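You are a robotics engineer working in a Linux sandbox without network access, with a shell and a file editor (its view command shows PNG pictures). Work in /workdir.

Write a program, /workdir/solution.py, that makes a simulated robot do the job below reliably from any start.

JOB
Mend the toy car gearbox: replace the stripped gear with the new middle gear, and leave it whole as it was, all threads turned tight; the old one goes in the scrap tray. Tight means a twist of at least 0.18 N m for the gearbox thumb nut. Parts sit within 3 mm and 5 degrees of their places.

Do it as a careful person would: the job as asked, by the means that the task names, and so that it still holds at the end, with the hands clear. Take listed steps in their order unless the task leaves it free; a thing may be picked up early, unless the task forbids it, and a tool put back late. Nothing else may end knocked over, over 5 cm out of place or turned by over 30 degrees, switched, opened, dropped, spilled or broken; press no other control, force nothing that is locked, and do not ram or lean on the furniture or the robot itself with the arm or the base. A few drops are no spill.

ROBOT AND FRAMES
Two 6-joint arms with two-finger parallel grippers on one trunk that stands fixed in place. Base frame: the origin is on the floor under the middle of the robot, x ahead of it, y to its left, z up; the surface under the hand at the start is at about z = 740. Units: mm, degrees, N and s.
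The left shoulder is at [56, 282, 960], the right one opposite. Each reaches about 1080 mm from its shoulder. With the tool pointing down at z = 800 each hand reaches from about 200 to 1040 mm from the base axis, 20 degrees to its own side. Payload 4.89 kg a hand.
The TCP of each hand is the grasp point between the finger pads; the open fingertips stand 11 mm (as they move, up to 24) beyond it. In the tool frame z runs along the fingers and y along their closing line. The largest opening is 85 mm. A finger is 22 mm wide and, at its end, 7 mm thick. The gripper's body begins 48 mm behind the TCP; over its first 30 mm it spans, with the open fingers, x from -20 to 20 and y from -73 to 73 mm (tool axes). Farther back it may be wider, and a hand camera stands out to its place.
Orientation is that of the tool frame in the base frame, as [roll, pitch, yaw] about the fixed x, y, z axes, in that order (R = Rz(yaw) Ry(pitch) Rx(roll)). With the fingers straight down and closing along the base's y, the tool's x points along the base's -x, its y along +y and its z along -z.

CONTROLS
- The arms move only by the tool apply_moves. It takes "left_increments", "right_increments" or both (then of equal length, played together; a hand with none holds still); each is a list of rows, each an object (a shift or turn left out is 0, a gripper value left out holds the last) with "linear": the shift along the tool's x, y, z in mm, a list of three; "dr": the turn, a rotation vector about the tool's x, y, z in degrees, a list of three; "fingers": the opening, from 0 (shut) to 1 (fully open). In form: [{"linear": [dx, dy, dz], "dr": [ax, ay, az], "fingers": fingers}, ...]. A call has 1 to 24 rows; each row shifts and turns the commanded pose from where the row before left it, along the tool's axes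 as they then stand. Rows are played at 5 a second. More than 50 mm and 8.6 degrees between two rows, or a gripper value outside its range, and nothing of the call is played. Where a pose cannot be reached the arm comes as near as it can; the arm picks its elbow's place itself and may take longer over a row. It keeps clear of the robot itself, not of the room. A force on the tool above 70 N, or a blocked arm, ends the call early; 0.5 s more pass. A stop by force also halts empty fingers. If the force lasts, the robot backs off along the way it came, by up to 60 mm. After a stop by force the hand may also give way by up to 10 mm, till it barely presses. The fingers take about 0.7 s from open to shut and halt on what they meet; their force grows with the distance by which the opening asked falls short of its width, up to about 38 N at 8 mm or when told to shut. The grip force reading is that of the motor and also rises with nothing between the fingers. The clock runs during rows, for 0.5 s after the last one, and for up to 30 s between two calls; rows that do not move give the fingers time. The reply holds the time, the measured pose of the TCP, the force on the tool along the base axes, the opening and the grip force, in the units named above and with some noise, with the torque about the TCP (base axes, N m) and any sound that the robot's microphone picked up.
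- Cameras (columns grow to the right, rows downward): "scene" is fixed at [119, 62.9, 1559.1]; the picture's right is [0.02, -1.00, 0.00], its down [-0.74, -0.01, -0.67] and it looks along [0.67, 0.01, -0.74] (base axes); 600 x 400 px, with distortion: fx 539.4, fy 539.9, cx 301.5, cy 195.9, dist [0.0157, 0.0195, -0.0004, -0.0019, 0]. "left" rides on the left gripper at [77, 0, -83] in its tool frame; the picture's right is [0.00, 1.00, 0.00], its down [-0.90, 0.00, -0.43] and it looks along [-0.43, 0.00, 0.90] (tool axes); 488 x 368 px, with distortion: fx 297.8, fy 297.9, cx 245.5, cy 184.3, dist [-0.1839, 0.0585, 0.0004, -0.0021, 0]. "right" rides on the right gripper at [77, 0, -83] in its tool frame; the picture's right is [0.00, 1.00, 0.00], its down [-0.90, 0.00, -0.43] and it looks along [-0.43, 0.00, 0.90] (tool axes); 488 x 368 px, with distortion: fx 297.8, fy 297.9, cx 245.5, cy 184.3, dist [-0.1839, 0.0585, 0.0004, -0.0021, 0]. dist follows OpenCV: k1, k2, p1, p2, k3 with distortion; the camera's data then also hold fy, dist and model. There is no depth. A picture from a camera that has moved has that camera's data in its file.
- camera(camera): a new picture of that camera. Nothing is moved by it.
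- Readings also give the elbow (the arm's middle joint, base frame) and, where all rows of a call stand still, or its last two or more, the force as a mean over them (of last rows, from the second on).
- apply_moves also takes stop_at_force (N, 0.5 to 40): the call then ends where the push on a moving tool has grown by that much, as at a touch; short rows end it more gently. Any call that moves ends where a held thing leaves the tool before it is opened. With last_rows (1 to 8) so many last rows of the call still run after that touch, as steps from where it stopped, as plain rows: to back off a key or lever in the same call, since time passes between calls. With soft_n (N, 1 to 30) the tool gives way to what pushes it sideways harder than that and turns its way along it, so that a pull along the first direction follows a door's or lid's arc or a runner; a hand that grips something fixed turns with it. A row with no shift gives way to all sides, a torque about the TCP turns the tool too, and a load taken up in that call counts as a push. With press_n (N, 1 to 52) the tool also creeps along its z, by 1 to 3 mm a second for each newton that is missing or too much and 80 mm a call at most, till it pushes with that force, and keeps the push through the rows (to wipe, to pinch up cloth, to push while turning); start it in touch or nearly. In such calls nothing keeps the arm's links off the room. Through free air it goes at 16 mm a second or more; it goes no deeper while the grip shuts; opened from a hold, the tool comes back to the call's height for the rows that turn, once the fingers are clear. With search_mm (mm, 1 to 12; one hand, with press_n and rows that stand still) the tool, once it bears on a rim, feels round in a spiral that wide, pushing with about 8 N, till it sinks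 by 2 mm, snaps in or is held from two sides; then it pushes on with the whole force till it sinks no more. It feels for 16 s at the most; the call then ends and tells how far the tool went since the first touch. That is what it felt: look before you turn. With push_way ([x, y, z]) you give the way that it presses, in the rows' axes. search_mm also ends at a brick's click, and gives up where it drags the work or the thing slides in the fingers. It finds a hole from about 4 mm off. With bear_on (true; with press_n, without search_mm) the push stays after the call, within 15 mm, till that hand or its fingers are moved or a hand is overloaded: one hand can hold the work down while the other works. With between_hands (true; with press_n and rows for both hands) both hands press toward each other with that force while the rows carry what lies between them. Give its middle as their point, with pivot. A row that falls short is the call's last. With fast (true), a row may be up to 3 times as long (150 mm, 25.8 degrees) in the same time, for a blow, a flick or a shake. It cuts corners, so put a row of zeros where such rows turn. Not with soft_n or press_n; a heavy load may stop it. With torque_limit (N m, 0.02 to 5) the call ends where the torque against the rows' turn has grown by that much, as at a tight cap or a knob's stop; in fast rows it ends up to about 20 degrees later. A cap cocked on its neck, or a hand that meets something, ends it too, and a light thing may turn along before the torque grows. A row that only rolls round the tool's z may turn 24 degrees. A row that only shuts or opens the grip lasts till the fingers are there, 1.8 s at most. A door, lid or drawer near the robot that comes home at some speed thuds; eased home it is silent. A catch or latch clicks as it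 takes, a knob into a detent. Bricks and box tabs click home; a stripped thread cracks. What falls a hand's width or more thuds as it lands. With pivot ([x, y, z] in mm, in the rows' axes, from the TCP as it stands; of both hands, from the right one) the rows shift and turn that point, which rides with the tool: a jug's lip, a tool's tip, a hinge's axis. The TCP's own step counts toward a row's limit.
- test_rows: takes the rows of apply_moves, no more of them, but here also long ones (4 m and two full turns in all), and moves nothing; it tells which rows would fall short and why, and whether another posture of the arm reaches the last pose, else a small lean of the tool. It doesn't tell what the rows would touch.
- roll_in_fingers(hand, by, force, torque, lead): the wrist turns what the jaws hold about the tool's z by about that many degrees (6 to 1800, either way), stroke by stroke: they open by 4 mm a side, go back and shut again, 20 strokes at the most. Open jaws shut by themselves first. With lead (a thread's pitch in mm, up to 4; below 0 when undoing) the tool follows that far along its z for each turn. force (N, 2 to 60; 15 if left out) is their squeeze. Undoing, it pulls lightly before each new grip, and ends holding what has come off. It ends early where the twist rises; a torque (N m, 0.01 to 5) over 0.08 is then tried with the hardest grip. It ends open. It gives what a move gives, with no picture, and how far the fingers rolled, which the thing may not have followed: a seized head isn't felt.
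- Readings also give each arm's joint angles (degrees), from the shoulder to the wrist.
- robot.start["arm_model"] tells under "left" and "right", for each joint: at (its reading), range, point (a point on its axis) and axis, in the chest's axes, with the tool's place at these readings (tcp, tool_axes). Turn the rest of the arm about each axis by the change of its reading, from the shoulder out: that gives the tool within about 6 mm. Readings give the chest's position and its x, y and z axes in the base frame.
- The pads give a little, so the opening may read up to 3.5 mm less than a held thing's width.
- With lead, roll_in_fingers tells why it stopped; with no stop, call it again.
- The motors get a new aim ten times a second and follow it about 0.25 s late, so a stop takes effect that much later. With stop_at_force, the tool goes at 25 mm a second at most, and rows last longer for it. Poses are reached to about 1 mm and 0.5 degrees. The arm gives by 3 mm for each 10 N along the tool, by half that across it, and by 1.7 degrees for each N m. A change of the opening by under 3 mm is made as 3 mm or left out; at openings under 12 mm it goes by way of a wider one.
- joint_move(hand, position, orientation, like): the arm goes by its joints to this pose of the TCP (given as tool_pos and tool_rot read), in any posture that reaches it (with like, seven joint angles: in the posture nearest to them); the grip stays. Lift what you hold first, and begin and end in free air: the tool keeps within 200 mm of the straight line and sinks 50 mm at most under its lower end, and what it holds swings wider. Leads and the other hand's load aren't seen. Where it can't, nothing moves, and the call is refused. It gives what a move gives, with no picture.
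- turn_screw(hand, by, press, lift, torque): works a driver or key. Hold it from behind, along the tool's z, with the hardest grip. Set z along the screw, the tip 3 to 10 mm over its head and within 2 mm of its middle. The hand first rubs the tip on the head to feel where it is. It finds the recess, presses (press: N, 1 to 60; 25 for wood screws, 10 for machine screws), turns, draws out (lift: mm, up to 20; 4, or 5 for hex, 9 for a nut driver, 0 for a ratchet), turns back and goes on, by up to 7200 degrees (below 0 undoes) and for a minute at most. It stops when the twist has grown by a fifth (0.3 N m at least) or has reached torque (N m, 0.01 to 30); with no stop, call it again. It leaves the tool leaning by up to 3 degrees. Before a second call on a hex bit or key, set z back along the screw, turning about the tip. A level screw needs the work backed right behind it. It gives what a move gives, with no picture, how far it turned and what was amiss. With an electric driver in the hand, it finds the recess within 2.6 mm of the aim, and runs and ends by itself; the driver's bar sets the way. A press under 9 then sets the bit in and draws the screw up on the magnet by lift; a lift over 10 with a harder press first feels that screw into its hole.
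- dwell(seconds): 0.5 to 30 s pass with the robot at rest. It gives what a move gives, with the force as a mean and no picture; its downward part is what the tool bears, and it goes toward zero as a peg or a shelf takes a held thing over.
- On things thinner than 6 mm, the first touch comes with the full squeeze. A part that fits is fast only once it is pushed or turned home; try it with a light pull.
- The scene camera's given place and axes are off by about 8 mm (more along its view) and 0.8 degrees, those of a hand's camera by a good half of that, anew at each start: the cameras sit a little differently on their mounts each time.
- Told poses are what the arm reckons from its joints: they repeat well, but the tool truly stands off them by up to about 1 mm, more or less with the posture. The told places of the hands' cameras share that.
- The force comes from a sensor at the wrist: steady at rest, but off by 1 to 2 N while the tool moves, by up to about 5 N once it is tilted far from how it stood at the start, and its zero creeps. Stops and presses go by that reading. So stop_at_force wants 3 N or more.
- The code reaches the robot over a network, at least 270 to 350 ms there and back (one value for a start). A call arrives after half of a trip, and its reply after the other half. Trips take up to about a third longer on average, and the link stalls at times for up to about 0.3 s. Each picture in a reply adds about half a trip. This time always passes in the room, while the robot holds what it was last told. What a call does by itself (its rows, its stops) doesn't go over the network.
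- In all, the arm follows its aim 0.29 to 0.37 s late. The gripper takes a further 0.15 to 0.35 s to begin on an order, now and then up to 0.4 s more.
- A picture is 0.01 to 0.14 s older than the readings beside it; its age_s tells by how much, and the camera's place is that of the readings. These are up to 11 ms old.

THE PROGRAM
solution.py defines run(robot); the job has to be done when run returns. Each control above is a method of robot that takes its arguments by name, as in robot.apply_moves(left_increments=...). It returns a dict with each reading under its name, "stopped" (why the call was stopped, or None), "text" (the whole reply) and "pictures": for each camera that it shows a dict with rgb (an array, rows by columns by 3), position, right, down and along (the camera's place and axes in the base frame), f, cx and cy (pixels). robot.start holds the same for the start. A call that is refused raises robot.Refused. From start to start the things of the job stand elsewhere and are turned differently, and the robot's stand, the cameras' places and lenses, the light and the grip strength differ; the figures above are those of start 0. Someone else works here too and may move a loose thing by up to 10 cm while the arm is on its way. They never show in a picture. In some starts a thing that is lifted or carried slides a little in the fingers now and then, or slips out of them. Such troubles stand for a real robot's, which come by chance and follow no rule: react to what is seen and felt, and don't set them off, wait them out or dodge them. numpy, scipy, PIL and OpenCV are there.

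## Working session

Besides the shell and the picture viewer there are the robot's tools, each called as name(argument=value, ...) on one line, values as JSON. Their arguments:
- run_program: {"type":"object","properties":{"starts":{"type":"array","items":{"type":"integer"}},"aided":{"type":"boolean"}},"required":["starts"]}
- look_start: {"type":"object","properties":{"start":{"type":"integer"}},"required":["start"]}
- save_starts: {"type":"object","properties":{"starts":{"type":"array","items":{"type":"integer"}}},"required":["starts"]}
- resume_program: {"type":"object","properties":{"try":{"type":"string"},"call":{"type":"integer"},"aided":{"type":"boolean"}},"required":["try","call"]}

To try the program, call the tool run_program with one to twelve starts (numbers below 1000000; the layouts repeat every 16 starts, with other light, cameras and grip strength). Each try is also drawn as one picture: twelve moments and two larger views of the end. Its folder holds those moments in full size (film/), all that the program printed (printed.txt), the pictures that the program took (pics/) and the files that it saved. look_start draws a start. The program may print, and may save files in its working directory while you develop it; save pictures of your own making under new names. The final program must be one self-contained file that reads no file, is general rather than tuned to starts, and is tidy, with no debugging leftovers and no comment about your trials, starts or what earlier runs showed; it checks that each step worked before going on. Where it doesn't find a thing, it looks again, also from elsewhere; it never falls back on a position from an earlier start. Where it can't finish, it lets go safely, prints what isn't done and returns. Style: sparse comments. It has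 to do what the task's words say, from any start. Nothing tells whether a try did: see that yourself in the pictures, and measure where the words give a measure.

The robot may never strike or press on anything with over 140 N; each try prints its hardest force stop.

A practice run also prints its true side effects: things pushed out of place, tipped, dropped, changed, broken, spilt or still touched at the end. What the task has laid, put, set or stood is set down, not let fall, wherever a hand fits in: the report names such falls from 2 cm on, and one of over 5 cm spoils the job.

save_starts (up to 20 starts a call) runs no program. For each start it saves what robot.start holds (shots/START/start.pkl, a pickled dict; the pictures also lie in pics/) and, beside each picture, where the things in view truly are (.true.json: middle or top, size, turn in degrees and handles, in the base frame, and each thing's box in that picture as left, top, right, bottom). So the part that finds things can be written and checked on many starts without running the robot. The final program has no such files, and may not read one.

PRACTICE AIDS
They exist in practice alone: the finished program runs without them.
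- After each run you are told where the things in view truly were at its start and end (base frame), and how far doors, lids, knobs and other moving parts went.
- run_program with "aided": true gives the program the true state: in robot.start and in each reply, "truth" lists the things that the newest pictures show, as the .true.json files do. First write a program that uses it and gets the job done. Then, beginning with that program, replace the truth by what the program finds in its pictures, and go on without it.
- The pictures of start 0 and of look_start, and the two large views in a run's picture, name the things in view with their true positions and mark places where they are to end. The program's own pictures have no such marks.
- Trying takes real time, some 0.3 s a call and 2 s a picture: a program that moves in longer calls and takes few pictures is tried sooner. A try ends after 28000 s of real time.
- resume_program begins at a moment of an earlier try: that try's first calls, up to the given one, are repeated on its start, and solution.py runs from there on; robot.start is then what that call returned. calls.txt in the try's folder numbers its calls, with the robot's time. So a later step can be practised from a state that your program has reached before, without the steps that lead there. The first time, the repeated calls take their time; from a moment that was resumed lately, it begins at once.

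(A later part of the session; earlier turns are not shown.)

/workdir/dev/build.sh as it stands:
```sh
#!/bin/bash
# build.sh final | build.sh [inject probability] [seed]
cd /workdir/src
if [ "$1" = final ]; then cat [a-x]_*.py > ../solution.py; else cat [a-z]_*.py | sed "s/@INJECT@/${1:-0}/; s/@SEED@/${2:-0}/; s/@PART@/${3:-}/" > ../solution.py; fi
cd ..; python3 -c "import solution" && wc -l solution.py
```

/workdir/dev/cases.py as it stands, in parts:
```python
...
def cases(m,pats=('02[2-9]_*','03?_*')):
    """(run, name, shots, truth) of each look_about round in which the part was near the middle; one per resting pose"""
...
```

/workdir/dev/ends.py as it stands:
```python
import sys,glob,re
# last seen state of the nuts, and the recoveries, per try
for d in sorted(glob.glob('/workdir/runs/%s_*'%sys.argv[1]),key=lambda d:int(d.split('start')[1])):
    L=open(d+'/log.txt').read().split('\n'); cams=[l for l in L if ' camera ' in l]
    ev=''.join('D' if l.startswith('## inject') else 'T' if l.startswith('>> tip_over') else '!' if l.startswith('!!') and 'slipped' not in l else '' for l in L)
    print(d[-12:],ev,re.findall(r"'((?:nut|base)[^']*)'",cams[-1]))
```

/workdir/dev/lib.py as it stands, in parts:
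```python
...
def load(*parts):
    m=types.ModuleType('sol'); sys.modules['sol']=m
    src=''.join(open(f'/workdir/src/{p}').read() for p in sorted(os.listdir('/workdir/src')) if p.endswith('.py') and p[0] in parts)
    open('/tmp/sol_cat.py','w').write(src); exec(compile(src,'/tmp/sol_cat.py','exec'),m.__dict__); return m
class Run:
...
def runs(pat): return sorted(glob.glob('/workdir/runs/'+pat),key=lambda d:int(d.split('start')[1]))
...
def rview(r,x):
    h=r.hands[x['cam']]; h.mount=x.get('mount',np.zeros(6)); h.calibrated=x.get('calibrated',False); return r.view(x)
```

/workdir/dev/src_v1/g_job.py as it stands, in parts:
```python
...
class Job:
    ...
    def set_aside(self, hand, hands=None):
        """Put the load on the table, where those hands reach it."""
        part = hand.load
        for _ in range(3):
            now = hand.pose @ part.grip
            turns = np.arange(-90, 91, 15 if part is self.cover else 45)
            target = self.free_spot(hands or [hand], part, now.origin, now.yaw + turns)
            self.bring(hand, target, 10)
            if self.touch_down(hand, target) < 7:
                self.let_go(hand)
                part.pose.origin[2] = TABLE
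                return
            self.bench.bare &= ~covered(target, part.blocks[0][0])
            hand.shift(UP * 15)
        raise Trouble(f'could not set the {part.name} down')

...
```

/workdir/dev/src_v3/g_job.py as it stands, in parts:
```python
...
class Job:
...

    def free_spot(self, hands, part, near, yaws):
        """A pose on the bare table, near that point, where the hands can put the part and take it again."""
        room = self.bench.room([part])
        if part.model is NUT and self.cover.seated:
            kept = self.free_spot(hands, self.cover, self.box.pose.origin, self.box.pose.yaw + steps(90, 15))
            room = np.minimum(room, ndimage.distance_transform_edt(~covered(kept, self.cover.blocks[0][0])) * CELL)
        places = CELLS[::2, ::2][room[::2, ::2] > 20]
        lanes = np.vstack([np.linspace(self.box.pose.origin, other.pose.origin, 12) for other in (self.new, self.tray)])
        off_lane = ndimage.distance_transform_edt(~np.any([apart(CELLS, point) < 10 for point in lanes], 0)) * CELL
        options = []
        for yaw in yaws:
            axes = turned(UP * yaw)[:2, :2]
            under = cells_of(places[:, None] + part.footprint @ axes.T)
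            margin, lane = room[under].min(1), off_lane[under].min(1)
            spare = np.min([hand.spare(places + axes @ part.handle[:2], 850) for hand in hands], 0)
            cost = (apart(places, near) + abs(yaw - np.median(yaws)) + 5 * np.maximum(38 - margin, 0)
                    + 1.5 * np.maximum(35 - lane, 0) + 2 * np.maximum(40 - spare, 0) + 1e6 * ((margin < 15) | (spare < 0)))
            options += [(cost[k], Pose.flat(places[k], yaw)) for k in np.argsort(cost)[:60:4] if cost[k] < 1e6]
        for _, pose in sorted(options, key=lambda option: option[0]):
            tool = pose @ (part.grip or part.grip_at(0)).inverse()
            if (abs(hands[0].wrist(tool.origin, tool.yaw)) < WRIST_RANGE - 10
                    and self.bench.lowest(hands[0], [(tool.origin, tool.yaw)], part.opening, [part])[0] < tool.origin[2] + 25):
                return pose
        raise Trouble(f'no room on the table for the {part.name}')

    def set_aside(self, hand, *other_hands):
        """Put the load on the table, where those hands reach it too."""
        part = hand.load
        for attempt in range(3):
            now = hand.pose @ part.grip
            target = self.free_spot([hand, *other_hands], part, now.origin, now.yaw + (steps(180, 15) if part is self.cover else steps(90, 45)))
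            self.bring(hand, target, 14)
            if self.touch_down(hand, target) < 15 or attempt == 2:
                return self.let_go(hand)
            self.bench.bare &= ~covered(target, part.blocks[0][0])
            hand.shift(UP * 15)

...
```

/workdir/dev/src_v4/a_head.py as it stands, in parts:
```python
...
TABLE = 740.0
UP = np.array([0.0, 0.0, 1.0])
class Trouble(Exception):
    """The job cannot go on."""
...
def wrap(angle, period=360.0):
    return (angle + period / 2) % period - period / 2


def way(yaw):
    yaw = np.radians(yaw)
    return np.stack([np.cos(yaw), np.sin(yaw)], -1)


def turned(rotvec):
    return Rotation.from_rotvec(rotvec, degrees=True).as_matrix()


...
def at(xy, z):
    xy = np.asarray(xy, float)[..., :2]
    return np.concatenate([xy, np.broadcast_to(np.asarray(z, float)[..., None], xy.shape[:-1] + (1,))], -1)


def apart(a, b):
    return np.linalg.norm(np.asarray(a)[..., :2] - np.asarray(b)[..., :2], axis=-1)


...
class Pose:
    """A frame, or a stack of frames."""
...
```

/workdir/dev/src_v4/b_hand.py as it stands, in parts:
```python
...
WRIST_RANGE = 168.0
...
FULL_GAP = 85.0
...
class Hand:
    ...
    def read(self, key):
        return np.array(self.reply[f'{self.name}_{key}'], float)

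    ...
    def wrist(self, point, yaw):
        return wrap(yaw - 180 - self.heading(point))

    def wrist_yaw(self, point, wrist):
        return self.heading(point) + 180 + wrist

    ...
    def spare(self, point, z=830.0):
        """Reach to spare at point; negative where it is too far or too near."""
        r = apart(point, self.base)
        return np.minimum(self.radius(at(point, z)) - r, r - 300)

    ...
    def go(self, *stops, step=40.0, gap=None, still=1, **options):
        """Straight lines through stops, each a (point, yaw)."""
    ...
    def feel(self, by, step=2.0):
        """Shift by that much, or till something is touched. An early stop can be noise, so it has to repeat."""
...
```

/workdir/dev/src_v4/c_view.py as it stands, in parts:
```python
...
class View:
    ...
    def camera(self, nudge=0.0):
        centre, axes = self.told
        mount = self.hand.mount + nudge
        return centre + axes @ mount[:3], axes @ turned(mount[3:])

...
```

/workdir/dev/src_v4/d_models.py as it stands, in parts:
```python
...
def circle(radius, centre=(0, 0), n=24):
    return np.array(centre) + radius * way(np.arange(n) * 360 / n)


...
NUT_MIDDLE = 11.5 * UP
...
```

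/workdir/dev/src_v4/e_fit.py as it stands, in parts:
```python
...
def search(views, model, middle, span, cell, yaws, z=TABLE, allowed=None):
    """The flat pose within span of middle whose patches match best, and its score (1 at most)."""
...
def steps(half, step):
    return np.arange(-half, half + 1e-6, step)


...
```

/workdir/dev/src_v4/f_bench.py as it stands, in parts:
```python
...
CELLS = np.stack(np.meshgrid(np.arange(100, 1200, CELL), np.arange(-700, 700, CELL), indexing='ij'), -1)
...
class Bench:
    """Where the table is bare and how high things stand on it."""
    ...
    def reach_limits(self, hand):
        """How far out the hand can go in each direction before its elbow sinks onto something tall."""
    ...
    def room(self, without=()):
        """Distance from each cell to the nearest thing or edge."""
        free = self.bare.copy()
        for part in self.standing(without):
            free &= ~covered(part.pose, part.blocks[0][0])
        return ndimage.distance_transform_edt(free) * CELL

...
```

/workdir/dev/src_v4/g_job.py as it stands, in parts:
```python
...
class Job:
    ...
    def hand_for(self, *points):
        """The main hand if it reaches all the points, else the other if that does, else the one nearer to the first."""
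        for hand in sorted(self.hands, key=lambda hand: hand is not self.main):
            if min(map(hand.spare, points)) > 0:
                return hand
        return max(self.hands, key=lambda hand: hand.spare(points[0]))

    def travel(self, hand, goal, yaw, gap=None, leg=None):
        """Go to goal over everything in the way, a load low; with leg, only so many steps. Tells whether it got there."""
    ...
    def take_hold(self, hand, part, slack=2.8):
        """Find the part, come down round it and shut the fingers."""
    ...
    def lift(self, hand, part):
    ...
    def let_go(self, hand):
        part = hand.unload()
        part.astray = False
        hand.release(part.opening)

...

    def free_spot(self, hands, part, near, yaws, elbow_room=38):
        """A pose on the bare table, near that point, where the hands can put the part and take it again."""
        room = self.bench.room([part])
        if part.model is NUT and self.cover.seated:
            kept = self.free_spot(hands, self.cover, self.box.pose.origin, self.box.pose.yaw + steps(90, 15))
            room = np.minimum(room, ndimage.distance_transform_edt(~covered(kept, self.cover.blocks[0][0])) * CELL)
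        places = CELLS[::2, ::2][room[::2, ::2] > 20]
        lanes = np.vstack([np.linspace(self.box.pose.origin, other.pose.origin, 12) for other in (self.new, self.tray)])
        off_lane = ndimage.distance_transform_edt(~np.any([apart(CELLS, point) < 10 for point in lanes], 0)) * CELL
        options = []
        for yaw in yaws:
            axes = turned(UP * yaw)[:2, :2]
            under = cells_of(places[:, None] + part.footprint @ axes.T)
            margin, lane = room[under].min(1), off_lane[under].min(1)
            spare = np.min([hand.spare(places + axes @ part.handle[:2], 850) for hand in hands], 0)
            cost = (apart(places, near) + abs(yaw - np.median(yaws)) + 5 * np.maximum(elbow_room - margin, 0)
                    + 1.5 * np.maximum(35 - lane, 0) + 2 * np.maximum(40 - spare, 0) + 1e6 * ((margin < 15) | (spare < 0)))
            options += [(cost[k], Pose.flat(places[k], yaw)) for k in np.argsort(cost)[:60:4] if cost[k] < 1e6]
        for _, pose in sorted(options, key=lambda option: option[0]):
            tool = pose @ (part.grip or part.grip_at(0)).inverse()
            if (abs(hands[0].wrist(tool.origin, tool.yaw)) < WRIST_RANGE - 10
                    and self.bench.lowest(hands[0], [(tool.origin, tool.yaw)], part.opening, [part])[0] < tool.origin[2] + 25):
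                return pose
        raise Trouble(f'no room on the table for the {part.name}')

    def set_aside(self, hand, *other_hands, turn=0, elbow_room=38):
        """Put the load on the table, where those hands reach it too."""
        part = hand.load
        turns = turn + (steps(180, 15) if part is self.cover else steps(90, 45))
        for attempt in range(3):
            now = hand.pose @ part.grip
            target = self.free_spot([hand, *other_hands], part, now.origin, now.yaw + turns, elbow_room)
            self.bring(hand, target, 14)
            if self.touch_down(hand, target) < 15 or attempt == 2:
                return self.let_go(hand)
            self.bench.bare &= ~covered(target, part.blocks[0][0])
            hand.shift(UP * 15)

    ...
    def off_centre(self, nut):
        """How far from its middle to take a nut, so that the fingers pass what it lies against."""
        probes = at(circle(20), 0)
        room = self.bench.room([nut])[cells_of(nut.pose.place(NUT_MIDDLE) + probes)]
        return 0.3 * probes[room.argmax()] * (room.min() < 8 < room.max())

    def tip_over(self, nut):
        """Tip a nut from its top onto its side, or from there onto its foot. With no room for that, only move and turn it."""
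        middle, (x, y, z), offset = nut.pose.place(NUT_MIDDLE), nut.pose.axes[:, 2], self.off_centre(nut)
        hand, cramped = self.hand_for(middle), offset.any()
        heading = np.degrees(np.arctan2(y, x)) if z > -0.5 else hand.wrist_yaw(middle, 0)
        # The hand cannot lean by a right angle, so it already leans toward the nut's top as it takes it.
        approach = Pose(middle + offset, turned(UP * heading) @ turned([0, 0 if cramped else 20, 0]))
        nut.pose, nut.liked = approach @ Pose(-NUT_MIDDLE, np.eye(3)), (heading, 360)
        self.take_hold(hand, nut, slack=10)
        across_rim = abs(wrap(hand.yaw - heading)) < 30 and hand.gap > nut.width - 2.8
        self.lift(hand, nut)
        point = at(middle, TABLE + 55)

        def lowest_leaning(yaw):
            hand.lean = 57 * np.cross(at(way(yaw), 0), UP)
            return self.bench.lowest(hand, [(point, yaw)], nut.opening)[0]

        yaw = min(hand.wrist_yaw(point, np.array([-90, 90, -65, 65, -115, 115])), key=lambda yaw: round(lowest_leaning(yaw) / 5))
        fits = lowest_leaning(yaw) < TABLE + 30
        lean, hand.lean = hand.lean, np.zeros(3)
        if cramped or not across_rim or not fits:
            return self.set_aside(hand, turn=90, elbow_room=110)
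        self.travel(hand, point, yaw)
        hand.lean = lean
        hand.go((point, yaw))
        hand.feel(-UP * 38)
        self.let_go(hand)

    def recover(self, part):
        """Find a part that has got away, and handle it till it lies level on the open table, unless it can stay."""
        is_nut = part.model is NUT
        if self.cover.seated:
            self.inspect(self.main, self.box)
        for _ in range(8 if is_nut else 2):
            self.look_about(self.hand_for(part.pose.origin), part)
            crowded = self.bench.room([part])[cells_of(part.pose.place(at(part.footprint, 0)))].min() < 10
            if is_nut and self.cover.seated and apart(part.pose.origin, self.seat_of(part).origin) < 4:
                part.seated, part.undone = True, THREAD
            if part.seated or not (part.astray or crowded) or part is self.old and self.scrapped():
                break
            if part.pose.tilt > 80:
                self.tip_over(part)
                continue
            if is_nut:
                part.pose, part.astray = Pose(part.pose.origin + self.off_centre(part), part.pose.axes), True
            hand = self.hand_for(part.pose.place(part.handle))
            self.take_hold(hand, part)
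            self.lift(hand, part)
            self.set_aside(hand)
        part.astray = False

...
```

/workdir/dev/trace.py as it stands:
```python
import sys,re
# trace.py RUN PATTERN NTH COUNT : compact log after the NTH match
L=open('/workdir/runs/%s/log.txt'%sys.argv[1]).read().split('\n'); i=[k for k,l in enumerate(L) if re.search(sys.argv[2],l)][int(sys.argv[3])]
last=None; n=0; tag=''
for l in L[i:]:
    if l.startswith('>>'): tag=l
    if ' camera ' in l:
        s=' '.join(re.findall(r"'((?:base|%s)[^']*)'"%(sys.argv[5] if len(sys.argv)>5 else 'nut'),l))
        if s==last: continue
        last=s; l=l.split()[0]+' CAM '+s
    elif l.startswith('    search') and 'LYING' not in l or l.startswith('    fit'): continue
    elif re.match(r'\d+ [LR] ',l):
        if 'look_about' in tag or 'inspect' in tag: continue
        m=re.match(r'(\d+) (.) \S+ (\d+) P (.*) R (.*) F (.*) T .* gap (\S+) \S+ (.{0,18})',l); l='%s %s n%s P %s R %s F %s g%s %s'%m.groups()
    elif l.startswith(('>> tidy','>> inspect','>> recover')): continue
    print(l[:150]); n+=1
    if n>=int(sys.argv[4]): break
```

```bash
cd /workdir; python3 - <<'EOF'
def edit(p,*pairs):
    s=open(p).read()
    for a,b in pairs:
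        assert s.count(a)==1,(s.count(a),a); s=s.replace(a,b)
    open(p,'w').write(s)
s=open('src/g_job.py').read()
old=s[s.index('    def tip_over(self'):s.index('    def recover(self')]
edit('src/g_job.py',
(old,'''    def can_lean(self, hand, nut, place, yaw, lean):
        """Whether the hand can come down to the table there, leaning that far toward its camera."""
        point = at(place, TABLE + 28)
        hand.lean = lean * np.cross(UP, at(way(yaw), 0))
        lowest = self.bench.lowest(hand, [(point, yaw)], FULL_GAP, [nut])[0]
        hand.lean = np.zeros(3)
        return lowest < TABLE + 30 and abs(hand.wrist(point, yaw)) < WRIST_RANGE - 20 and hand.spare(point) > 0

    def place_to_lean(self, hand, nut, lean):
        """The nearest open place, and a yaw, with room to lean also a little way off."""
        places = CELLS[::6, ::6][self.bench.room([nut])[::6, ::6] > 40]
        for place in sorted(places[hand.spare(places) > 40], key=lambda place: apart(place, hand.aim)):
            for yaw in hand.wrist_yaw(place, np.array([-90, 90])):
                if all(self.can_lean(hand, nut, near, yaw, lean) for near in circle(12, place, 4)):
                    return place, yaw
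        raise Trouble('no room to set the thumb nut upright')

    def tip_over(self, nut):
        """Tip a nut from its top onto its side, or from there onto its foot. With no room for that, move it."""
        middle, (x, y, z) = nut.pose.place(NUT_MIDDLE), nut.pose.axes[:, 2]
        hand = self.hand_for(middle)
        heading = np.degrees(np.arctan2(y, x)) if z > -0.5 else hand.wrist_yaw(middle, 90)
        # The hand cannot lean by a right angle, so it already leans toward the nut's top as it takes it.
        leans = self.can_lean(hand, nut, middle, heading, 20)
        approach = Pose(middle + self.off_centre(nut), turned(UP * heading) @ turned([0, 20 * leans, 0]))
        nut.pose, nut.liked = approach @ Pose(-NUT_MIDDLE, np.eye(3)), (heading, 360 if leans else 180)
        self.take_hold(hand, nut, slack=4 if leans else 10)
        turn = wrap(hand.yaw - heading)
        self.lift(hand, nut)
        tips = leans and abs(turn) < 20
        place, yaw = self.place_to_lean(hand, nut, -57 if tips else 20)
        point = at(place, TABLE + 55)
        self.travel(hand, point, yaw + turn * (not tips))
        if tips:
            hand.lean = -57 * np.cross(UP, at(way(yaw), 0))
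            hand.go((point, yaw))
        hand.feel(at(place, TABLE + 17) - hand.aim)
        self.let_go(hand)

'''),
("def free_spot(self, hands, part, near, yaws, elbow_room=38):","def free_spot(self, hands, part, near, yaws):"),
("np.maximum(elbow_room - margin, 0)","np.maximum(38 - margin, 0)"),
("def set_aside(self, hand, *other_hands, turn=0, elbow_room=38):","def set_aside(self, hand, *other_hands):"),
("turns = turn + (steps(180, 15) if part is self.cover else steps(90, 45))","turns = steps(180, 15) if part is self.cover else steps(90, 45)"),
("now.yaw + turns, elbow_room)","now.yaw + turns)"),
)
EOF
python3 - <<'EOF'
import sys; sys.path.insert(0,'/workdir/dev')
from lib import *
import time
m=load(*'abcdefg')
# offline: is there a place to lean in each layout, and how long does the search take?
for d in runs('039_*')+runs('037_*'):
    r=Run(m,d); job=m.Job(types.SimpleNamespace(start=pickle.load(open('/workdir/shots/0/start.pkl','rb'))))
    V=[rview(r,x) for x in r.shots if x['tag'] in('survey','calib')]
    last=[x for x in r.shots if 'parts' in x and x['tag'].startswith('take_hold')]
    for x in (last[1],last[4]):
        for p,(n,pose,seated,astray) in zip(job.parts,x['parts']):
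            p.pose=m.Pose(*pose) if pose else None; p.seated=seated
        lf,sc=m.search(V,m.LEAFLET,np.array([650.,0]),(420,480),6,np.arange(0,360,2)) if x is last[1] else (lf,sc)
        job.bench=m.Bench(V,job.parts,lf if sc>0.28 else None); out=[]
        for h in job.hands:
            h.limits=job.bench.reach_limits(h); h.aim=job.box.pose.origin
            for lean in (20,-57):
                t=time.time()
                try: p,y=job.place_to_lean(h,job.nuts[0],lean); out.append('%s%d d%3.0f %.1fs'%(h.name[0],lean,m.apart(p,h.aim),time.time()-t))
                except m.Trouble: out.append('%s%d NONE %.1fs'%(h.name[0],lean,time.time()-t))
        print(d[-12:],x['cam'],' | '.join(out))
EOF
```

```text
039_start102 right l20 d169 0.1s | l-57 d169 0.1s | r20 d139 0.1s | r-57 d171 0.1s
039_start102 right l20 d335 0.1s | l-57 d335 0.1s | r20 NONE 0.1s | r-57 NONE 0.0s
039_start103 right l20 d228 0.2s | l-57 d228 0.1s | r20 d106 0.0s | r-57 d108 0.0s
039_start103 right l20 d127 0.0s | l-57 d127 0.0s | r20 d247 0.1s | r-57 d247 0.1s
039_start104 right l20 d150 0.1s | l-57 d160 0.1s | r20 d160 0.1s | r-57 d189 0.1s
039_start104 right l20 d122 0.0s | l-57 d127 0.0s | r20 NONE 0.1s | r-57 NONE 0.1s
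039_start105 left l20 d 96 0.0s | l-57 d 96 0.0s | r20 d117 0.1s | r-57 d130 0.1s
039_start105 left l20 d 98 0.0s | l-57 d 98 0.0s | r20 d115 0.0s | r-57 d155 0.0s
039_start106 right l20 d105 0.0s | l-57 d105 0.0s | r20 d122 0.0s | r-57 d122 0.0s
039_start106 right l20 d172 0.1s | l-57 d104 0.0s | r20 d124 0.0s | r-57 d124 0.0s
039_start107 right l20 d139 0.0s | l-57 d243 0.1s | r20 d101 0.0s | r-57 d186 0.1s
039_start107 right l20 d275 0.1s | l-57 d241 0.0s | r20 d195 0.1s | r-57 d184 0.0s
039_start108 right l20 d154 0.1s | l-57 d154 0.0s | r20 d104 0.0s | r-57 d104 0.0s
039_start108 right l20 d160 0.1s | l-57 d160 0.1s | r20 d121 0.0s | r-57 d121 0.0s
039_start131 left l20 d129 0.0s | l-57 d131 0.1s | r20 d112 0.0s | r-57 d180 0.1s
039_start131 left l20 d109 0.0s | l-57 d116 0.0s | r20 d 94 0.0s | r-57 d 94 0.0s
037_start100 right l20 d110 0.0s | l-57 d110 0.0s | r20 d122 0.1s | r-57 d122 0.1s
037_start100 right l20 d198 0.0s | l-57 d251 0.1s | r20 d279 0.1s | r-57 NONE 0.2s
037_start101 right l20 d129 0.0s | l-57 d140 0.1s | r20 d132 0.0s | r-57 d132 0.0s
037_start101 right l20 d138 0.0s | l-57 d138 0.0s | r20 d203 0.1s | r-57 d203 0.1s
037_start102 right l20 d172 0.1s | l-57 d172 0.1s | r20 d139 0.1s | r-57 d178 0.1s
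037_start102 right l20 d191 0.0s | l-57 d191 0.0s | r20 d140 0.0s | r-57 d197 0.1s
037_start123 right l20 d150 0.0s | l-57 d242 0.1s | r20 d209 0.1s | r-57 d209 0.1s
037_start123 right l20 d241 0.0s | l-57 d241 0.0s | r20 d207 0.0s | r-57 d207 0.0sTraceback (most recent call last):
  File "<stdin>", line 10, in <module>
IndexError: list index out of range
```

```bash
cd /workdir; sed -i 's/self.bench.room(\[nut\])\[::6, ::6\] > 40\]/self.bench.room([nut])[::6, ::6] > 30]/; s/for yaw in hand.wrist_yaw(place, np.array(\[-90, 90\])):/for yaw in hand.wrist_yaw(place, np.array([-90, 90, -65, 65, -115, 115])):/' src/g_job.py; grep -n "> 30\]\|-115" src/g_job.py; dev/build.sh 4 3 nut
```

```text
547:        places = CELLS[::6, ::6][self.bench.room([nut])[::6, ::6] > 30]
549:            for yaw in hand.wrist_yaw(place, np.array([-90, 90, -65, 65, -115, 115])):
1545 solution.py
```

run_program(starts=[102,104,101,209,123,109,110,111], aided=true)

```text
start 102: the program ran to its end; ended at 571 s after 239 calls; force stops 0; side effects: none; picture: runs/040_start102/film.png
truly, at the start (base frame, mm): gearbox base middle [696.0, -126.0, 766.0], turned -104.0 degrees; middle gear middle [690.0, 135.0, 750.0], turned 168.0 degrees; drive gear middle [683.0, -176.0, 782.0], turned -104.0 degrees; gearbox cover middle [696.0, -126.0, 793.0], turned -104.0 degrees; gearbox thumb nut middle [656.0, -118.0, 793.0], turned -104.0 degrees; gearbox thumb nut middle [734.0, -137.0, 793.0], turned -104.0 degrees; scrap tray inside top [495.0, -28.0, 744.0], turned -135.0 degrees; scrap tray middle [495.0, -28.0, 751.0], turned -135.0 degrees; gearbox leaflet middle [930.0, -219.0, 873.0], turned -139.0 degrees
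truly, at the end (base frame, mm): gearbox base middle [696.0, -126.0, 766.0], turned -103.0 degrees; middle gear middle [690.0, 135.0, 750.0], turned 168.0 degrees; drive gear middle [685.0, -175.0, 782.0], turned -103.0 degrees; gearbox cover middle [696.0, -126.0, 793.0], turned -103.0 degrees; gearbox thumb nut middle [657.0, -118.0, 793.0], turned -103.0 degrees; gearbox thumb nut middle [762.0, -131.0, 748.0], turned -43.0 degrees; scrap tray inside top [495.0, -28.0, 744.0], turned -135.0 degrees
the thumb nut slipped out of the fingers; trying again
the fingers did not get hold of the thumb nut; trying again
the fingers did not get hold of the thumb nut; trying again
the fingers did not get hold of the thumb nut; trying again
the fingers did not get hold of the thumb nut; trying again
the fingers did not get hold of the thumb nut; trying again
the fingers did not get hold of the thumb nut; trying again
the fingers did not get hold of the thumb nut; trying again
the fingers did not get hold of the thumb nut; trying again
the fingers did not get hold of the thumb nut; trying again
the fingers did not get hold of the thumb nut; trying again
the fingers did not get hold of the thumb nut; trying again
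Stopped: too many setbacks. Not done: take off the thumb nut; take off the thumb nut; take off the cover; take off the drive gear; put the stripped gear in the scrap tray; fit the new gear; fit the drive gear; fit the cover; screw the thumb nut tight; screw the thumb nut tight; slide the gearbox back to where it stood.

start 104: the program ran to its end; ended at 999 s after 363 calls; force stops 0; side effects: drive nut0 on the floor; picture: runs/040_start104/film.png
truly, at the start (base frame, mm): gearbox base middle [555.0, -163.0, 766.0], turned -103.0 degrees; middle gear middle [685.0, 18.0, 750.0], turned 151.0 degrees; drive gear middle [544.0, -212.0, 782.0], turned -103.0 degrees; gearbox cover middle [555.0, -163.0, 793.0], turned -103.0 degrees; gearbox thumb nut middle [516.0, -155.0, 793.0], turned -103.0 degrees; gearbox thumb nut middle [594.0, -173.0, 793.0], turned -103.0 degrees; scrap tray inside top [389.0, -64.0, 744.0], turned -135.0 degrees; scrap tray middle [389.0, -64.0, 751.0], turned -135.0 degrees
truly, at the end (base frame, mm): gearbox base middle [555.0, -160.0, 766.0], turned -100.0 degrees; middle gear middle [685.0, 18.0, 750.0], turned 151.0 degrees; drive gear middle [546.0, -211.0, 782.0], turned -100.0 degrees; gearbox cover middle [554.0, -160.0, 793.0], turned -100.0 degrees; gearbox thumb nut middle [654.0, -169.0, 748.0], turned 49.0 degrees; scrap tray inside top [389.0, -64.0, 744.0], turned -135.0 degrees
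the thumb nut slipped out of the fingers; trying again
the thumb nut slipped out of the fingers; trying again
the fingers did not get hold of the thumb nut; trying again
the fingers did not get hold of the thumb nut; trying again
the fingers did not get hold of the thumb nut; trying again
the fingers did not get hold of the thumb nut; trying again
the fingers did not get hold of the thumb nut; trying again
the fingers did not get hold of the thumb nut; trying again
the fingers did not get hold of the thumb nut; trying again
the fingers did not get hold of the thumb nut; trying again
the fingers did not get hold of the thumb nut; trying again
the fingers did not get hold of the thumb nut; trying again
the fingers did not get hold of the thumb nut; trying again
Stopped: too many setbacks. Not done: take off the thumb nut; take off the cover; take off the drive gear; put the stripped gear in the scrap tray; fit the new gear; fit the drive gear; fit the cover; screw the thumb nut tight; screw the thumb nut tight; slide the gearbox back to where it stood.

start 101: the program ran to its end; ended at 1148 s after 476 calls; force stops 0; side effects: none; picture: runs/040_start101/film.png
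truly, at the start (base frame, mm): gearbox base middle [829.0, -23.0, 766.0], turned -85.0 degrees; middle gear middle [870.0, 186.0, 750.0], turned 147.0 degrees; drive gear middle [833.0, -74.0, 782.0], turned -85.0 degrees; gearbox cover middle [829.0, -23.0, 793.0], turned -85.0 degrees; gearbox thumb nut middle [789.0, -27.0, 793.0], turned -85.0 degrees; gearbox thumb nut middle [869.0, -21.0, 793.0], turned -85.0 degrees; scrap tray inside top [620.0, -170.0, 744.0], turned -90.0 degrees; circuit breaker middle [820.0, 325.0, 777.0], turned -90.0 degrees; circuit breaker middle [813.0, 375.0, 777.0], turned -90.0 degrees; scrap tray middle [620.0, -170.0, 751.0], turned -90.0 degrees; circuit breaker middle [818.0, 425.0, 777.0], turned -90.0 degrees; circuit breaker middle [815.0, 475.0, 777.0], turned -90.0 degrees; earth leakage switch middle [940.0, 370.0, 777.0], turned -90.0 degrees; circuit breaker middle [812.0, 525.0, 777.0], turned -90.0 degrees; blank module middle [938.0, 440.0, 773.0], turned -90.0 degrees
truly, at the end (base frame, mm): gearbox base middle [828.0, -24.0, 766.0], turned -85.0 degrees; first gear middle [826.0, 1.0, 758.0], turned -85.0 degrees; middle gear middle [830.0, -37.0, 768.0], turned 95.0 degrees; drive gear middle [833.0, -75.0, 782.0], turned -21.0 degrees; gearbox cover middle [829.0, -24.0, 793.0], turned -85.0 degrees; gearbox thumb nut middle [789.0, -28.0, 793.0], turned 158.0 degrees; gearbox thumb nut middle [868.0, -21.0, 793.0], turned 97.0 degrees; stripped gear middle [620.0, -170.0, 754.0], turned -93.0 degrees; scrap tray inside top [620.0, -170.0, 744.0], turned -90.0 degrees
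the thumb nut slipped out of the fingers; trying again
the thumb nut slipped out of the fingers; trying again
the thumb nut slipped out of the fingers; trying again
the thumb nut slipped out of the fingers; trying again

start 209: the program ran to its end; ended at 987 s after 407 calls; force stops 0; side effects: none; picture: runs/040_start209/film.png
truly, at the start (base frame, mm): gearbox base middle [631.0, -186.0, 766.0], turned -113.0 degrees; middle gear middle [707.0, 95.0, 750.0], turned 117.0 degrees; drive gear middle [612.0, -233.0, 782.0], turned -113.0 degrees; gearbox cover middle [631.0, -186.0, 793.0], turned -113.0 degrees; gearbox thumb nut middle [594.0, -171.0, 793.0], turned -113.0 degrees; gearbox thumb nut middle [668.0, -202.0, 793.0], turned -113.0 degrees; scrap tray inside top [389.0, -134.0, 744.0], turned -135.0 degrees; gearbox leaflet middle [861.0, -337.0, 873.0], turned -123.0 degrees; scrap tray middle [389.0, -134.0, 751.0], turned -135.0 degrees
truly, at the end (base frame, mm): 
the thumb nut slipped out of the fingers; trying again
the thumb nut slipped out of the fingers; trying again
the thumb nut slipped out of the fingers; trying again
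the thumb nut slipped out of the fingers; trying again
Stopped: no room to set the thumb nut upright. Not done: screw the thumb nut tight; slide the gearbox back to where it stood.

start 123: the program ran to its end; ended at 240 s after 86 calls; force stops 0; side effects: none; picture: runs/040_start123/film.png
truly, at the start (base frame, mm): gearbox base middle [650.0, -221.0, 766.0], turned -140.0 degrees; middle gear middle [732.0, -73.0, 750.0], turned 56.0 degrees; drive gear middle [611.0, -253.0, 782.0], turned -140.0 degrees; gearbox cover middle [650.0, -221.0, 793.0], turned -140.0 degrees; gearbox thumb nut middle [624.0, -191.0, 793.0], turned -140.0 degrees; gearbox thumb nut middle [675.0, -252.0, 793.0], turned -140.0 degrees; scrap tray inside top [583.0, -39.0, 744.0], turned -65.0 degrees; scrap tray middle [583.0, -39.0, 751.0], turned -65.0 degrees; gearbox leaflet middle [858.0, -341.0, 873.0], turned -140.0 degrees
truly, at the end (base frame, mm): 
the thumb nut slipped out of the fingers; trying again
Stopped: no room to set the thumb nut upright. Not done: take off the thumb nut; take off the thumb nut; take off the cover; take off the drive gear; put the stripped gear in the scrap tray; fit the new gear; fit the drive gear; fit the cover; screw the thumb nut tight; screw the thumb nut tight; slide the gearbox back to where it stood.

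start 109: the program ran to its end; ended at 1156 s after 481 calls; force stops 0; side effects: none; picture: runs/040_start109/film.png
truly, at the start (base frame, mm): gearbox base middle [606.0, -71.0, 766.0], turned -155.0 degrees; middle gear middle [710.0, -178.0, 750.0], turned 125.0 degrees; drive gear middle [560.0, -93.0, 782.0], turned -155.0 degrees; gearbox cover middle [606.0, -71.0, 793.0], turned -155.0 degrees; gearbox thumb nut middle [588.0, -36.0, 793.0], turned -155.0 degrees; gearbox thumb nut middle [622.0, -108.0, 793.0], turned -155.0 degrees; scrap tray inside top [389.0, -134.0, 744.0], turned -135.0 degrees; gearbox leaflet middle [841.0, -326.0, 873.0], turned -146.0 degrees; scrap tray middle [389.0, -134.0, 751.0], turned -135.0 degrees; circuit breaker middle [880.0, 74.0, 777.0], turned -135.0 degrees
truly, at the end (base frame, mm): gearbox base middle [606.0, -71.0, 766.0], turned -155.0 degrees; middle gear middle [594.0, -77.0, 768.0], turned 166.0 degrees; drive gear middle [559.0, -93.0, 782.0], turned -143.0 degrees; gearbox cover middle [606.0, -71.0, 793.0], turned -155.0 degrees; gearbox thumb nut middle [588.0, -35.0, 793.0], turned 51.0 degrees; gearbox thumb nut middle [621.0, -108.0, 793.0], turned 37.0 degrees; stripped gear middle [389.0, -134.0, 754.0], turned -154.0 degrees; scrap tray inside top [389.0, -134.0, 744.0], turned -135.0 degrees
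the thumb nut slipped out of the fingers; trying again
the thumb nut slipped out of the fingers; trying again
the thumb nut slipped out of the fingers; trying again
the thumb nut slipped out of the fingers; trying again

start 110: the program ran to its end; ended at 1233 s after 515 calls; force stops 0; side effects: none; picture: runs/040_start110/film.png
truly, at the start (base frame, mm): gearbox base middle [659.0, 46.0, 766.0], turned -114.0 degrees; middle gear middle [656.0, -156.0, 750.0], turned 59.0 degrees; drive gear middle [638.0, -1.0, 782.0], turned -114.0 degrees; gearbox cover middle [659.0, 46.0, 793.0], turned -114.0 degrees; gearbox thumb nut middle [623.0, 61.0, 793.0], turned -114.0 degrees; gearbox thumb nut middle [695.0, 28.0, 793.0], turned -114.0 degrees; scrap tray inside top [424.0, -28.0, 744.0], turned -135.0 degrees; scrap tray middle [424.0, -28.0, 751.0], turned -135.0 degrees; gearbox leaflet middle [853.0, -258.0, 873.0], turned -131.0 degrees
truly, at the end (base frame, mm): gearbox base middle [659.0, 45.0, 766.0], turned -115.0 degrees; drive gear middle [638.0, -1.0, 782.0], turned -104.0 degrees; gearbox cover middle [660.0, 45.0, 793.0], turned -115.0 degrees; gearbox thumb nut middle [623.0, 61.0, 793.0], turned 26.0 degrees; gearbox thumb nut middle [695.0, 28.0, 793.0], turned 118.0 degrees; stripped gear middle [425.0, -28.0, 754.0], turned -123.0 degrees; scrap tray inside top [424.0, -28.0, 744.0], turned -135.0 degrees
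the thumb nut slipped out of the fingers; trying again
the fingers did not get hold of the thumb nut; trying again
the thumb nut slipped out of the fingers; trying again
the thumb nut slipped out of the fingers; trying again
the thumb nut slipped out of the fingers; trying again

start 111: the program ran to its end; ended at 605 s after 224 calls; force stops 0; side effects: drive nut0 on the floor; picture: runs/040_start111/film.png
truly, at the start (base frame, mm): gearbox base middle [567.0, -25.0, 766.0], turned -174.0 degrees; middle gear middle [517.0, -207.0, 750.0], turned -9.0 degrees; drive gear middle [517.0, -30.0, 782.0], turned -174.0 degrees; gearbox cover middle [567.0, -25.0, 793.0], turned -174.0 degrees; gearbox thumb nut middle [562.0, 15.0, 793.0], turned -174.0 degrees; gearbox thumb nut middle [571.0, -64.0, 793.0], turned -174.0 degrees; scrap tray inside top [354.0, -170.0, 744.0], turned -135.0 degrees; circuit breaker middle [845.0, 39.0, 777.0], turned -135.0 degrees; gearbox leaflet middle [794.0, -368.0, 873.0], turned -117.0 degrees; circuit breaker middle [875.0, 80.0, 777.0], turned -135.0 degrees; scrap tray middle [354.0, -170.0, 751.0], turned -135.0 degrees; circuit breaker middle [914.0, 111.0, 777.0], turned -135.0 degrees
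truly, at the end (base frame, mm): gearbox base middle [567.0, -23.0, 766.0], turned -168.0 degrees; middle gear middle [517.0, -207.0, 750.0], turned -9.0 degrees; drive gear middle [517.0, -34.0, 782.0], turned -168.0 degrees; gearbox cover middle [567.0, -23.0, 793.0], turned -168.0 degrees; gearbox thumb nut middle [596.0, -124.0, 748.0], turned 6.0 degrees; scrap tray inside top [354.0, -170.0, 744.0], turned -135.0 degrees
the thumb nut slipped out of the fingers; trying again
the thumb nut slipped out of the fingers; trying again
the fingers did not get hold of the thumb nut; trying again
Stopped: lost sight of the thumb nut. Not done: take off the thumb nut; take off the cover; take off the drive gear; put the stripped gear in the scrap tray; fit the new gear; fit the drive gear; fit the cover; screw the thumb nut tight; screw the thumb nut tight; slide the gearbox back to where it stood.
```

```bash
cd /workdir; python3 dev/ends.py 040; python3 dev/trace.py 040_start102 '## inject' 0 52 | grep -v "n2 P" | cut -c1-125; echo; python3 dev/trace.py 040_start123 '## inject' 0 24 | grep -v "n2 P" | cut -c1-125
```

```text
040_start101 DDDD ['base 828 -24 766 y-85 t0', 'nut 789 -28 793 y158 t0', 'nut 868 -21 793 y97 t0']
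040_start102 D!!!!!!!!!!! ['base 696 -126 766 y-103 t0', 'nut 657 -118 793 y-103 t0', 'nut 762 -131 748 y-43 t0']
040_start104 DDT!T!T!T!T!T!T!T!T!T!T! ['base 555 -160 766 y-100 t0', 'nut 1199 -1088 12 y106 t90', 'nut 654 -169 748 y49 t0']
040_start109 DTTDTDTTD ['base 606 -71 766 y-155 t0', 'nut 588 -35 793 y51 t0', 'nut 621 -108 793 y37 t0']
040_start110 D!TTDDDTT ['base 659 45 766 y-115 t0', 'nut 623 61 793 y26 t0', 'nut 695 28 793 y118 t0']
040_start111 DDT!! ['base 567 -23 766 y-168 t0', 'nut -275 261 12 y-28 t90', 'nut 596 -124 748 y6 t0']
040_start123 DT! []
040_start209 DTTDDDT! ['base 633 -181 766 y-111 t0', 'nut 574 -98 748 y125 t180', 'nut 670 -196 793 y-72 t0']
## inject thumb nut 17 24
56 R n20 P 765.0 -130.5 830.3 R 180.0 0.1 -139.1 F -0.58 0.06 -0.47 g0.0 injected drop 
!! set_aside Setback('the thumb nut slipped out of the fingers')
57 R n3 P 765.0 -130.5 830.3 R 180.0 0.1 -139.1 F -0.57 0.08 -0.49 g40.0  
58 R n4 P 764.4 -130.8 872.5 R 180.0 0.1 -139.1 F -0.7 0.3 -0.5 g40.0  
60 CAM base 696 -126 766 y-103 t0 nut 656 -118 793 y-103 t0 nut 762 -131 748 y-43 t0
>> look_about right thumb nut
>> take_hold right thumb nut
67 R n7 P 768.4 -130.8 821.4 R 179.7 0.0 40.6 F -0.2 0.2 -0.2 g52.4  
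68 R n3 P 768.6 -131.0 811.6 R 179.7 0.0 40.7 F -0.12 -0.59 -0.07 g52.4  
69 R n8 P 768.3 -131.2 805.4 R 180.0 0.0 40.7 F -0.9 -0.4 1.4 g52.4 stopped in row 4 (
70 R n7 P 768.2 -131.1 805.4 R 180.0 0.0 40.7 F 0.0 -0.1 0.5 g52.4 stopped in row 3 (
71 R n3 P 768.5 -130.8 805.8 R -179.9 0.0 40.7 F -0.4 0.03 0.9 g48.4  
72 R n4 P 768.4 -130.9 847.2 R 180.0 0.0 40.7 F -0.5 0.5 -0.9 g48.4  
!! take_hold Setback('the fingers did not get hold of the thumb nut')
73 R n3 P 768.4 -130.9 847.1 R 180.0 0.0 40.7 F -0.51 0.56 -0.83 g48.4  
74 R n4 P 768.5 -130.9 889.1 R 180.0 0.0 40.7 F -0.6 -0.1 -0.3 g48.4  
>> look_about right thumb nut
>> take_hold right thumb nut
84 R n12 P 769.2 -132.1 829.2 R -179.8 -0.1 145.7 F -0.1 0.2 0.2 g52.4  
85 R n4 P 769.3 -132.0 811.2 R -179.8 -0.1 145.6 F -0.2 -0.31 -0.05 g52.4  
86 R n8 P 769.6 -132.0 805.2 R -179.7 -0.1 145.6 F 0.0 0.0 2.2 g52.4 stopped in row 4 (
87 R n7 P 769.5 -132.0 805.2 R -179.7 -0.1 145.6 F 0.4 0.0 1.3 g52.4 stopped in row 3 (
88 R n3 P 769.1 -132.3 805.8 R 179.8 -0.1 145.6 F -0.22 -0.07 1.29 g48.4  
89 R n4 P 768.8 -132.4 846.8 R 179.7 -0.1 145.6 F -0.3 0.0 -0.4 g48.4  
!! take_hold Setback('the fingers did not get hold of the thumb nut')
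90 R n3 P 768.8 -132.4 846.8 R 179.7 -0.1 145.6 F -0.25 -0.01 -0.44 g48.4  
91 R n4 P 768.9 -132.4 889.3 R 179.7 -0.1 145.6 F 0.3 -0.2 -0.4 g48.4  
93 CAM base 696 -126 766 y-103 t0 nut 657 -118 793 y-103 t0 nut 762 -131 748 y-43 t0
>> look_about right thumb nut
>> take_hold right thumb nut
100 R n20 P 768.7 -132.9 821.6 R -180.0 0.0 -154.3 F 0.0 -0.3 -0.2 g52.4  
101 R n3 P 769.1 -133.0 811.7 R -180.0 0.0 -154.3 F 0.08 -0.5 0.05 g52.4  
102 R n8 P 769.0 -133.1 805.2 R 179.9 0.0 -154.3 F -0.1 -0.1 1.3 g52.4 stopped in row 4 (
103 R n7 P 769.0 -133.1 805.2 R 179.9 0.0 -154.3 F 0.0 -0.6 1.1 g52.4 stopped in row 2 (
104 R n3 P 768.7 -132.7 806.1 R 179.9 0.0 -154.3 F -1.1 -0.14 0.96 g48.4  
105 R n4 P 769.0 -133.3 847.2 R -180.0 0.0 -154.3 F -0.7 0.2 -0.8 g48.4  
!! take_hold Setback('the fingers did not get hold of the thumb nut')
106 R n3 P 769.0 -133.2 847.2 R -180.0 0.0 -154.3 F -0.66 0.22 -0.69 g48.4  
107 R n4 P 769.2 -132.4 889.3 R -180.0 0.0 -154.3 F -0.7 -0.4 -1.2 g48.4  
>> look_about right thumb nut
>> take_hold right thumb nut
116 R n7 P 768.4 -132.1 829.1 R -180.0 0.1 40.6 F -0.3 -0.5 0.4 g52.4  
117 R n4 P 768.6 -132.1 812.6 R -180.0 0.1 40.6 F -0.76 0.02 0.17 g52.4  
118 R n8 P 768.4 -132.0 805.3 R -179.9 0.1 40.6 F 0.2 -0.6 1.4 g52.4 stopped in row 4 (
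119 R n7 P 768.4 -132.0 805.3 R -179.9 0.1 40.6 F 0.2 -0.1 0.8 g52.4 stopped in row 3 (
120 R n3 P 768.4 -132.1 806.0 R -179.9 0.1 40.6 F -0.32 0.28 1.39 g48.4  
121 R n4 P 768.2 -132.3 847.5 R -180.0 0.1 40.6 F 0.2 0.1 -0.4 g48.4  
!! take_hold Setback('the fingers did not get hold of the thumb nut')
122 R n3 P 768.2 -132.3 847.4 R -180.0 0.1 40.6 F 0.05 -0.11 -0.15 g48.4  
123 R n4 P 768.0 -132.3 889.2 R -180.0 0.0 40.6 F -0.4 0.0 -0.8 g48.4  
>> look_about right thumb nut

## inject thumb nut 10 18
56 R n13 P 782.9 -188.7 822.0 R 179.9 0.1 -44.1 F -0.13 0.11 0.62 g0.0 injected drop 
!! set_aside Setback('the thumb nut slipped out of the fingers')
57 R n3 P 782.9 -188.7 822.0 R 179.9 0.1 -44.1 F -0.14 0.11 0.63 g39.9  
58 R n4 P 783.0 -188.9 864.3 R 179.9 0.1 -44.1 F 0.4 1.2 -0.4 g39.9  
60 CAM 
>> look_about right thumb nut
>> tip_over thumb nut
>> take_hold right thumb nut
73 R n24 P 764.1 -248.3 826.3 R -179.9 0.0 136.2 F -1.6 0.6 0.3 g52.5  
74 R n7 P 763.5 -246.6 810.2 R -179.9 0.1 92.8 F -0.5 1.5 1.1 g52.5  
75 R n3 P 763.8 -246.8 807.2 R -179.9 0.1 92.8 F -0.79 0.87 1.26 g52.5  
76 R n8 P 764.1 -246.7 778.3 R -179.9 0.1 92.8 F -0.69 0.59 0.65 g52.5  
78 R n8 P 764.5 -247.0 761.2 R -179.9 0.1 92.8 F -0.46 0.41 0.9 g52.5  
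79 R n3 P 765.0 -246.9 764.2 R 179.9 0.1 92.6 F -1.25 0.62 6.25 g26.0  
>> lift right thumb nut
80 R n7 P 765.0 -247.0 791.8 R -180.0 0.1 92.6 F 0.3 0.9 0.2 g26.0  
!! tip_over Trouble('no room to set the thumb nut upright')
>> set_aside right
81 R n12 P 812.1 -171.8 783.8 R -180.0 0.0 92.6 F -0.8 -0.2 0.8 g26.0  
>> touch_down right
82 R n12 P 812.1 -171.9 765.4 R -180.0 0.1 92.6 F -0.67 0.76 1.06 g26.0  
    above -4.8
```

```bash
cd /workdir; for t in 040_start104 040_start111 037_start127; do echo == $t; awk '/## inject/{n++} n>=2' runs/$t/log.txt | grep -E "search|tumble|tip_over|!!" | sed -E 's/ t0.0//; s/^ +//' | awk '{printf "%s | ", $0} /tip_over|!!/{print ""}' | sed -E 's/search //g; s/ y[-0-9.]+//g' | cut -c1-700 | head -2; done; python3 - <<'EOF'
import sys; sys.path.insert(0,'/workdir/dev')
from cases import *
m=load(*'abcdefg'); res={}
for r,d,name,g,t in cases(m,('02[2-9]_*','03?_*','04?_*')):
    if name=='cover': continue
    V=[rview(r,x) for x in g]; model={'thumb nut':m.NUT,'new gear':m.NEW_GEAR,'stripped gear':m.OLD_GEAR,'drive gear':m.DRIVE_GEAR}[name]
    s=max(m.search(V,model,np.array(t['centre']),10,2,[0],z)[1] for z in 740+np.arange(0,55,9))
    res.setdefault((name,'side' if 80<t['tilt']<100 else 'other'),[]).append(round(s,2))
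for k,v in res.items(): print(k,len(v),sorted(v)[:8])
EOF
```

```text
== 040_start104
!! set_aside Setback('the thumb nut slipped out of the fingers') | 
COVERED_BOX -> (552.1 -158.8 740.0) score 0.80 | NUT -> (602.2 -245.9 740.0) score 0.02 | NUT -> (602.2 -245.9 740.0) score 0.02 | NUT -> (558.2 -269.9 749.0) score 0.02 | NUT -> (558.2 -263.9 758.0) score 0.02 | NUT -> (500.2 -37.9 767.0) score 0.02 | NUT -> (614.2 -171.9 776.0) score 0.10 | NUT -> (608.2 -171.9 785.0) score 0.19 | NUT -> (600.2 -171.9 794.0) score 0.23 | NUT -> (560.2 -275.9 740.0) score 0.02 | NUT -> (560.2 -275.9 740.0) score 0.02 | NUT -> (354.2 -173.9 749.0) score 0.02 | NUT -> (358.2 -175.9 758.0) score 0.02 | NUT -> (582.2 -239.9 767.0) score 0.02 | NUT -> (614.2 -171.9 776.0) score 0.09 | NUT -> (608.2 -171.9 785.0) score 0.19 | NUT -> (600.2 -171.9 794.0) score 0.2
== 040_start111
!! set_aside Setback('the thumb nut slipped out of the fingers') | 
COVERED_BOX -> (566.3 -21.3 740.0) score 0.75 | NUT -> (406.6 -47.7 740.0) score 0.02 | NUT -> (406.6 -47.7 740.0) score 0.02 | NUT -> (410.6 -41.7 749.0) score 0.02 | NUT -> (480.6 174.3 758.0) score 0.02 | NUT -> (620.6 6.3 767.0) score 0.02 | NUT -> (580.6 -79.7 776.0) score 0.17 | NUT -> (578.6 -77.7 785.0) score 0.32 | NUT -> (574.6 -67.7 794.0) score 0.31 | NUT -> (584.6 -113.7 740.0) score 0.11 | NUT -> (584.6 -113.7 740.0) score 0.11 | NUT -> (592.6 -109.7 749.0) score 0.15 | NUT -> (592.6 -109.7 758.0) score 0.23 | NUT -> (592.6 -109.7 767.0) score 0.29 | NUT -> (592.6 -109.7 776.0) score 0.23 | NUT -> (594.6 -99.7 785.0) score 0.19 | NUT -> (594.6 -95.7 794.0) score 0.23 | NUT -> (
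== 037_start127
!! set_aside Setback('the thumb nut slipped out of the fingers') | 
COVERED_BOX -> (567.9 -23.1 740.0) score 0.75 | NUT -> (630.6 -44.0 740.0) score 0.02 | NUT -> (630.6 -44.0 740.0) score 0.02 | NUT -> (406.6 -52.0 749.0) score 0.02 | NUT -> (410.6 -46.0 758.0) score 0.02 | NUT -> (510.6 170.0 767.0) score 0.02 | NUT -> (508.6 164.0 776.0) score 0.09 | NUT -> (614.6 -10.0 785.0) score 0.19 | NUT -> (610.6 -6.0 794.0) score 0.27 | NUT -> (630.6 -42.0 740.0) score 0.02 | NUT -> (630.6 -42.0 740.0) score 0.02 | NUT -> (624.6 -36.0 749.0) score 0.02 | NUT -> (620.6 -32.0 758.0) score 0.02 | NUT -> (510.6 170.0 767.0) score 0.02 | NUT -> (508.6 164.0 776.0) score 0.09 | NUT -> (502.6 158.0 785.0) score 0.20 | NUT -> (502.6 154.0 794.0) score 0.27 | NUT -> (484.6
('stripped gear', 'other') 30 [0.57, 0.66, 0.69, 0.7, 0.72, 0.72, 0.73, 0.73]
('thumb nut', 'other') 161 [0.65, 0.67, 0.7, 0.73, 0.73, 0.74, 0.74, 0.74]
('drive gear', 'other') 13 [0.57, 0.59, 0.61, 0.65, 0.8, 0.8, 0.81, 0.81]
('thumb nut', 'side') 107 [0.54, 0.54, 0.59, 0.61, 0.61, 0.61, 0.61, 0.62]
('new gear', 'other') 2 [0.55, 0.79]
```

```bash
cd /workdir; for t in 040_start104 040_start111 037_start127; do echo == $t; awk '/## inject/{n++} n>=2' runs/$t/log.txt | grep -B12 -m1 ">> tip_over" | grep "search NUT" | sed -E 's/.*-> //' | tr '\n' ' '; echo; done; python3 - <<'EOF'
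import sys; sys.path.insert(0,'/workdir/dev')
from cases import *
m=load(*'abcdefg'); res=[]
for r,d,name,g,t in cases(m,('02[2-9]_*','03?_*','04?_*')):
    if name!='cover': continue
    V=[rview(r,x) for x in g]
    res.append((round(max(m.search(V,m.COVER,np.array(t['centre']),16,2,t['yaw']+m.steps(9,3),z)[1] for z in 740+np.arange(0,55,9)),2),t['tilt']))
print(sorted(res))
EOF
```

```text
== 040_start104
(1004.2 238.1 740.0 y-19.5 t0.0) score 0.27 (996.2 228.1 749.0 y-19.5 t0.0) score 0.38 (988.2 222.1 758.0 y-19.5 t0.0) score 0.38 (952.2 228.1 767.0 y-19.5 t0.0) score 0.32 (960.2 210.1 776.0 y-19.5 t0.0) score 0.44 (952.2 206.1 785.0 y-19.5 t0.0) score 0.46 (934.2 216.1 794.0 y-19.5 t0.0) score 0.44 
== 040_start111
(946.6 184.3 740.0 y0.0 t0.0) score 0.20 (916.6 126.3 749.0 y0.0 t0.0) score 0.24 (914.6 126.3 758.0 y0.0 t0.0) score 0.31 (914.6 126.3 767.0 y0.0 t0.0) score 0.32 (942.6 166.3 776.0 y0.0 t0.0) score 0.20 (948.6 136.3 785.0 y0.0 t0.0) score 0.34 (932.6 146.3 794.0 y0.0 t0.0) score 0.32 
== 037_start127
(950.6 116.0 740.0 y-0.1 t0.0) score 0.17 (946.6 114.0 749.0 y-0.1 t0.0) score 0.23 (918.6 130.0 758.0 y-0.1 t0.0) score 0.25 (918.6 130.0 767.0 y-0.1 t0.0) score 0.20 (940.6 158.0 776.0 y-0.1 t0.0) score 0.30 (900.6 118.0 785.0 y-0.1 t0.0) score 0.35 (900.6 116.0 794.0 y-0.1 t0.0) score 0.36 
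[(0.49, 12), (0.58, 0), (0.58, 14), (0.67, 14), (0.68, 21), (0.68, 22), (0.69, 12), (0.7, 13), (0.72, 13), (0.73, 3), (0.73, 10), (0.74, 0), (0.74, 3), (0.78, 0), (0.79, 0), (0.8, 0), (0.8, 0), (0.82, 0), (0.83, 0), (0.84, 0), (0.87, 0)]
```

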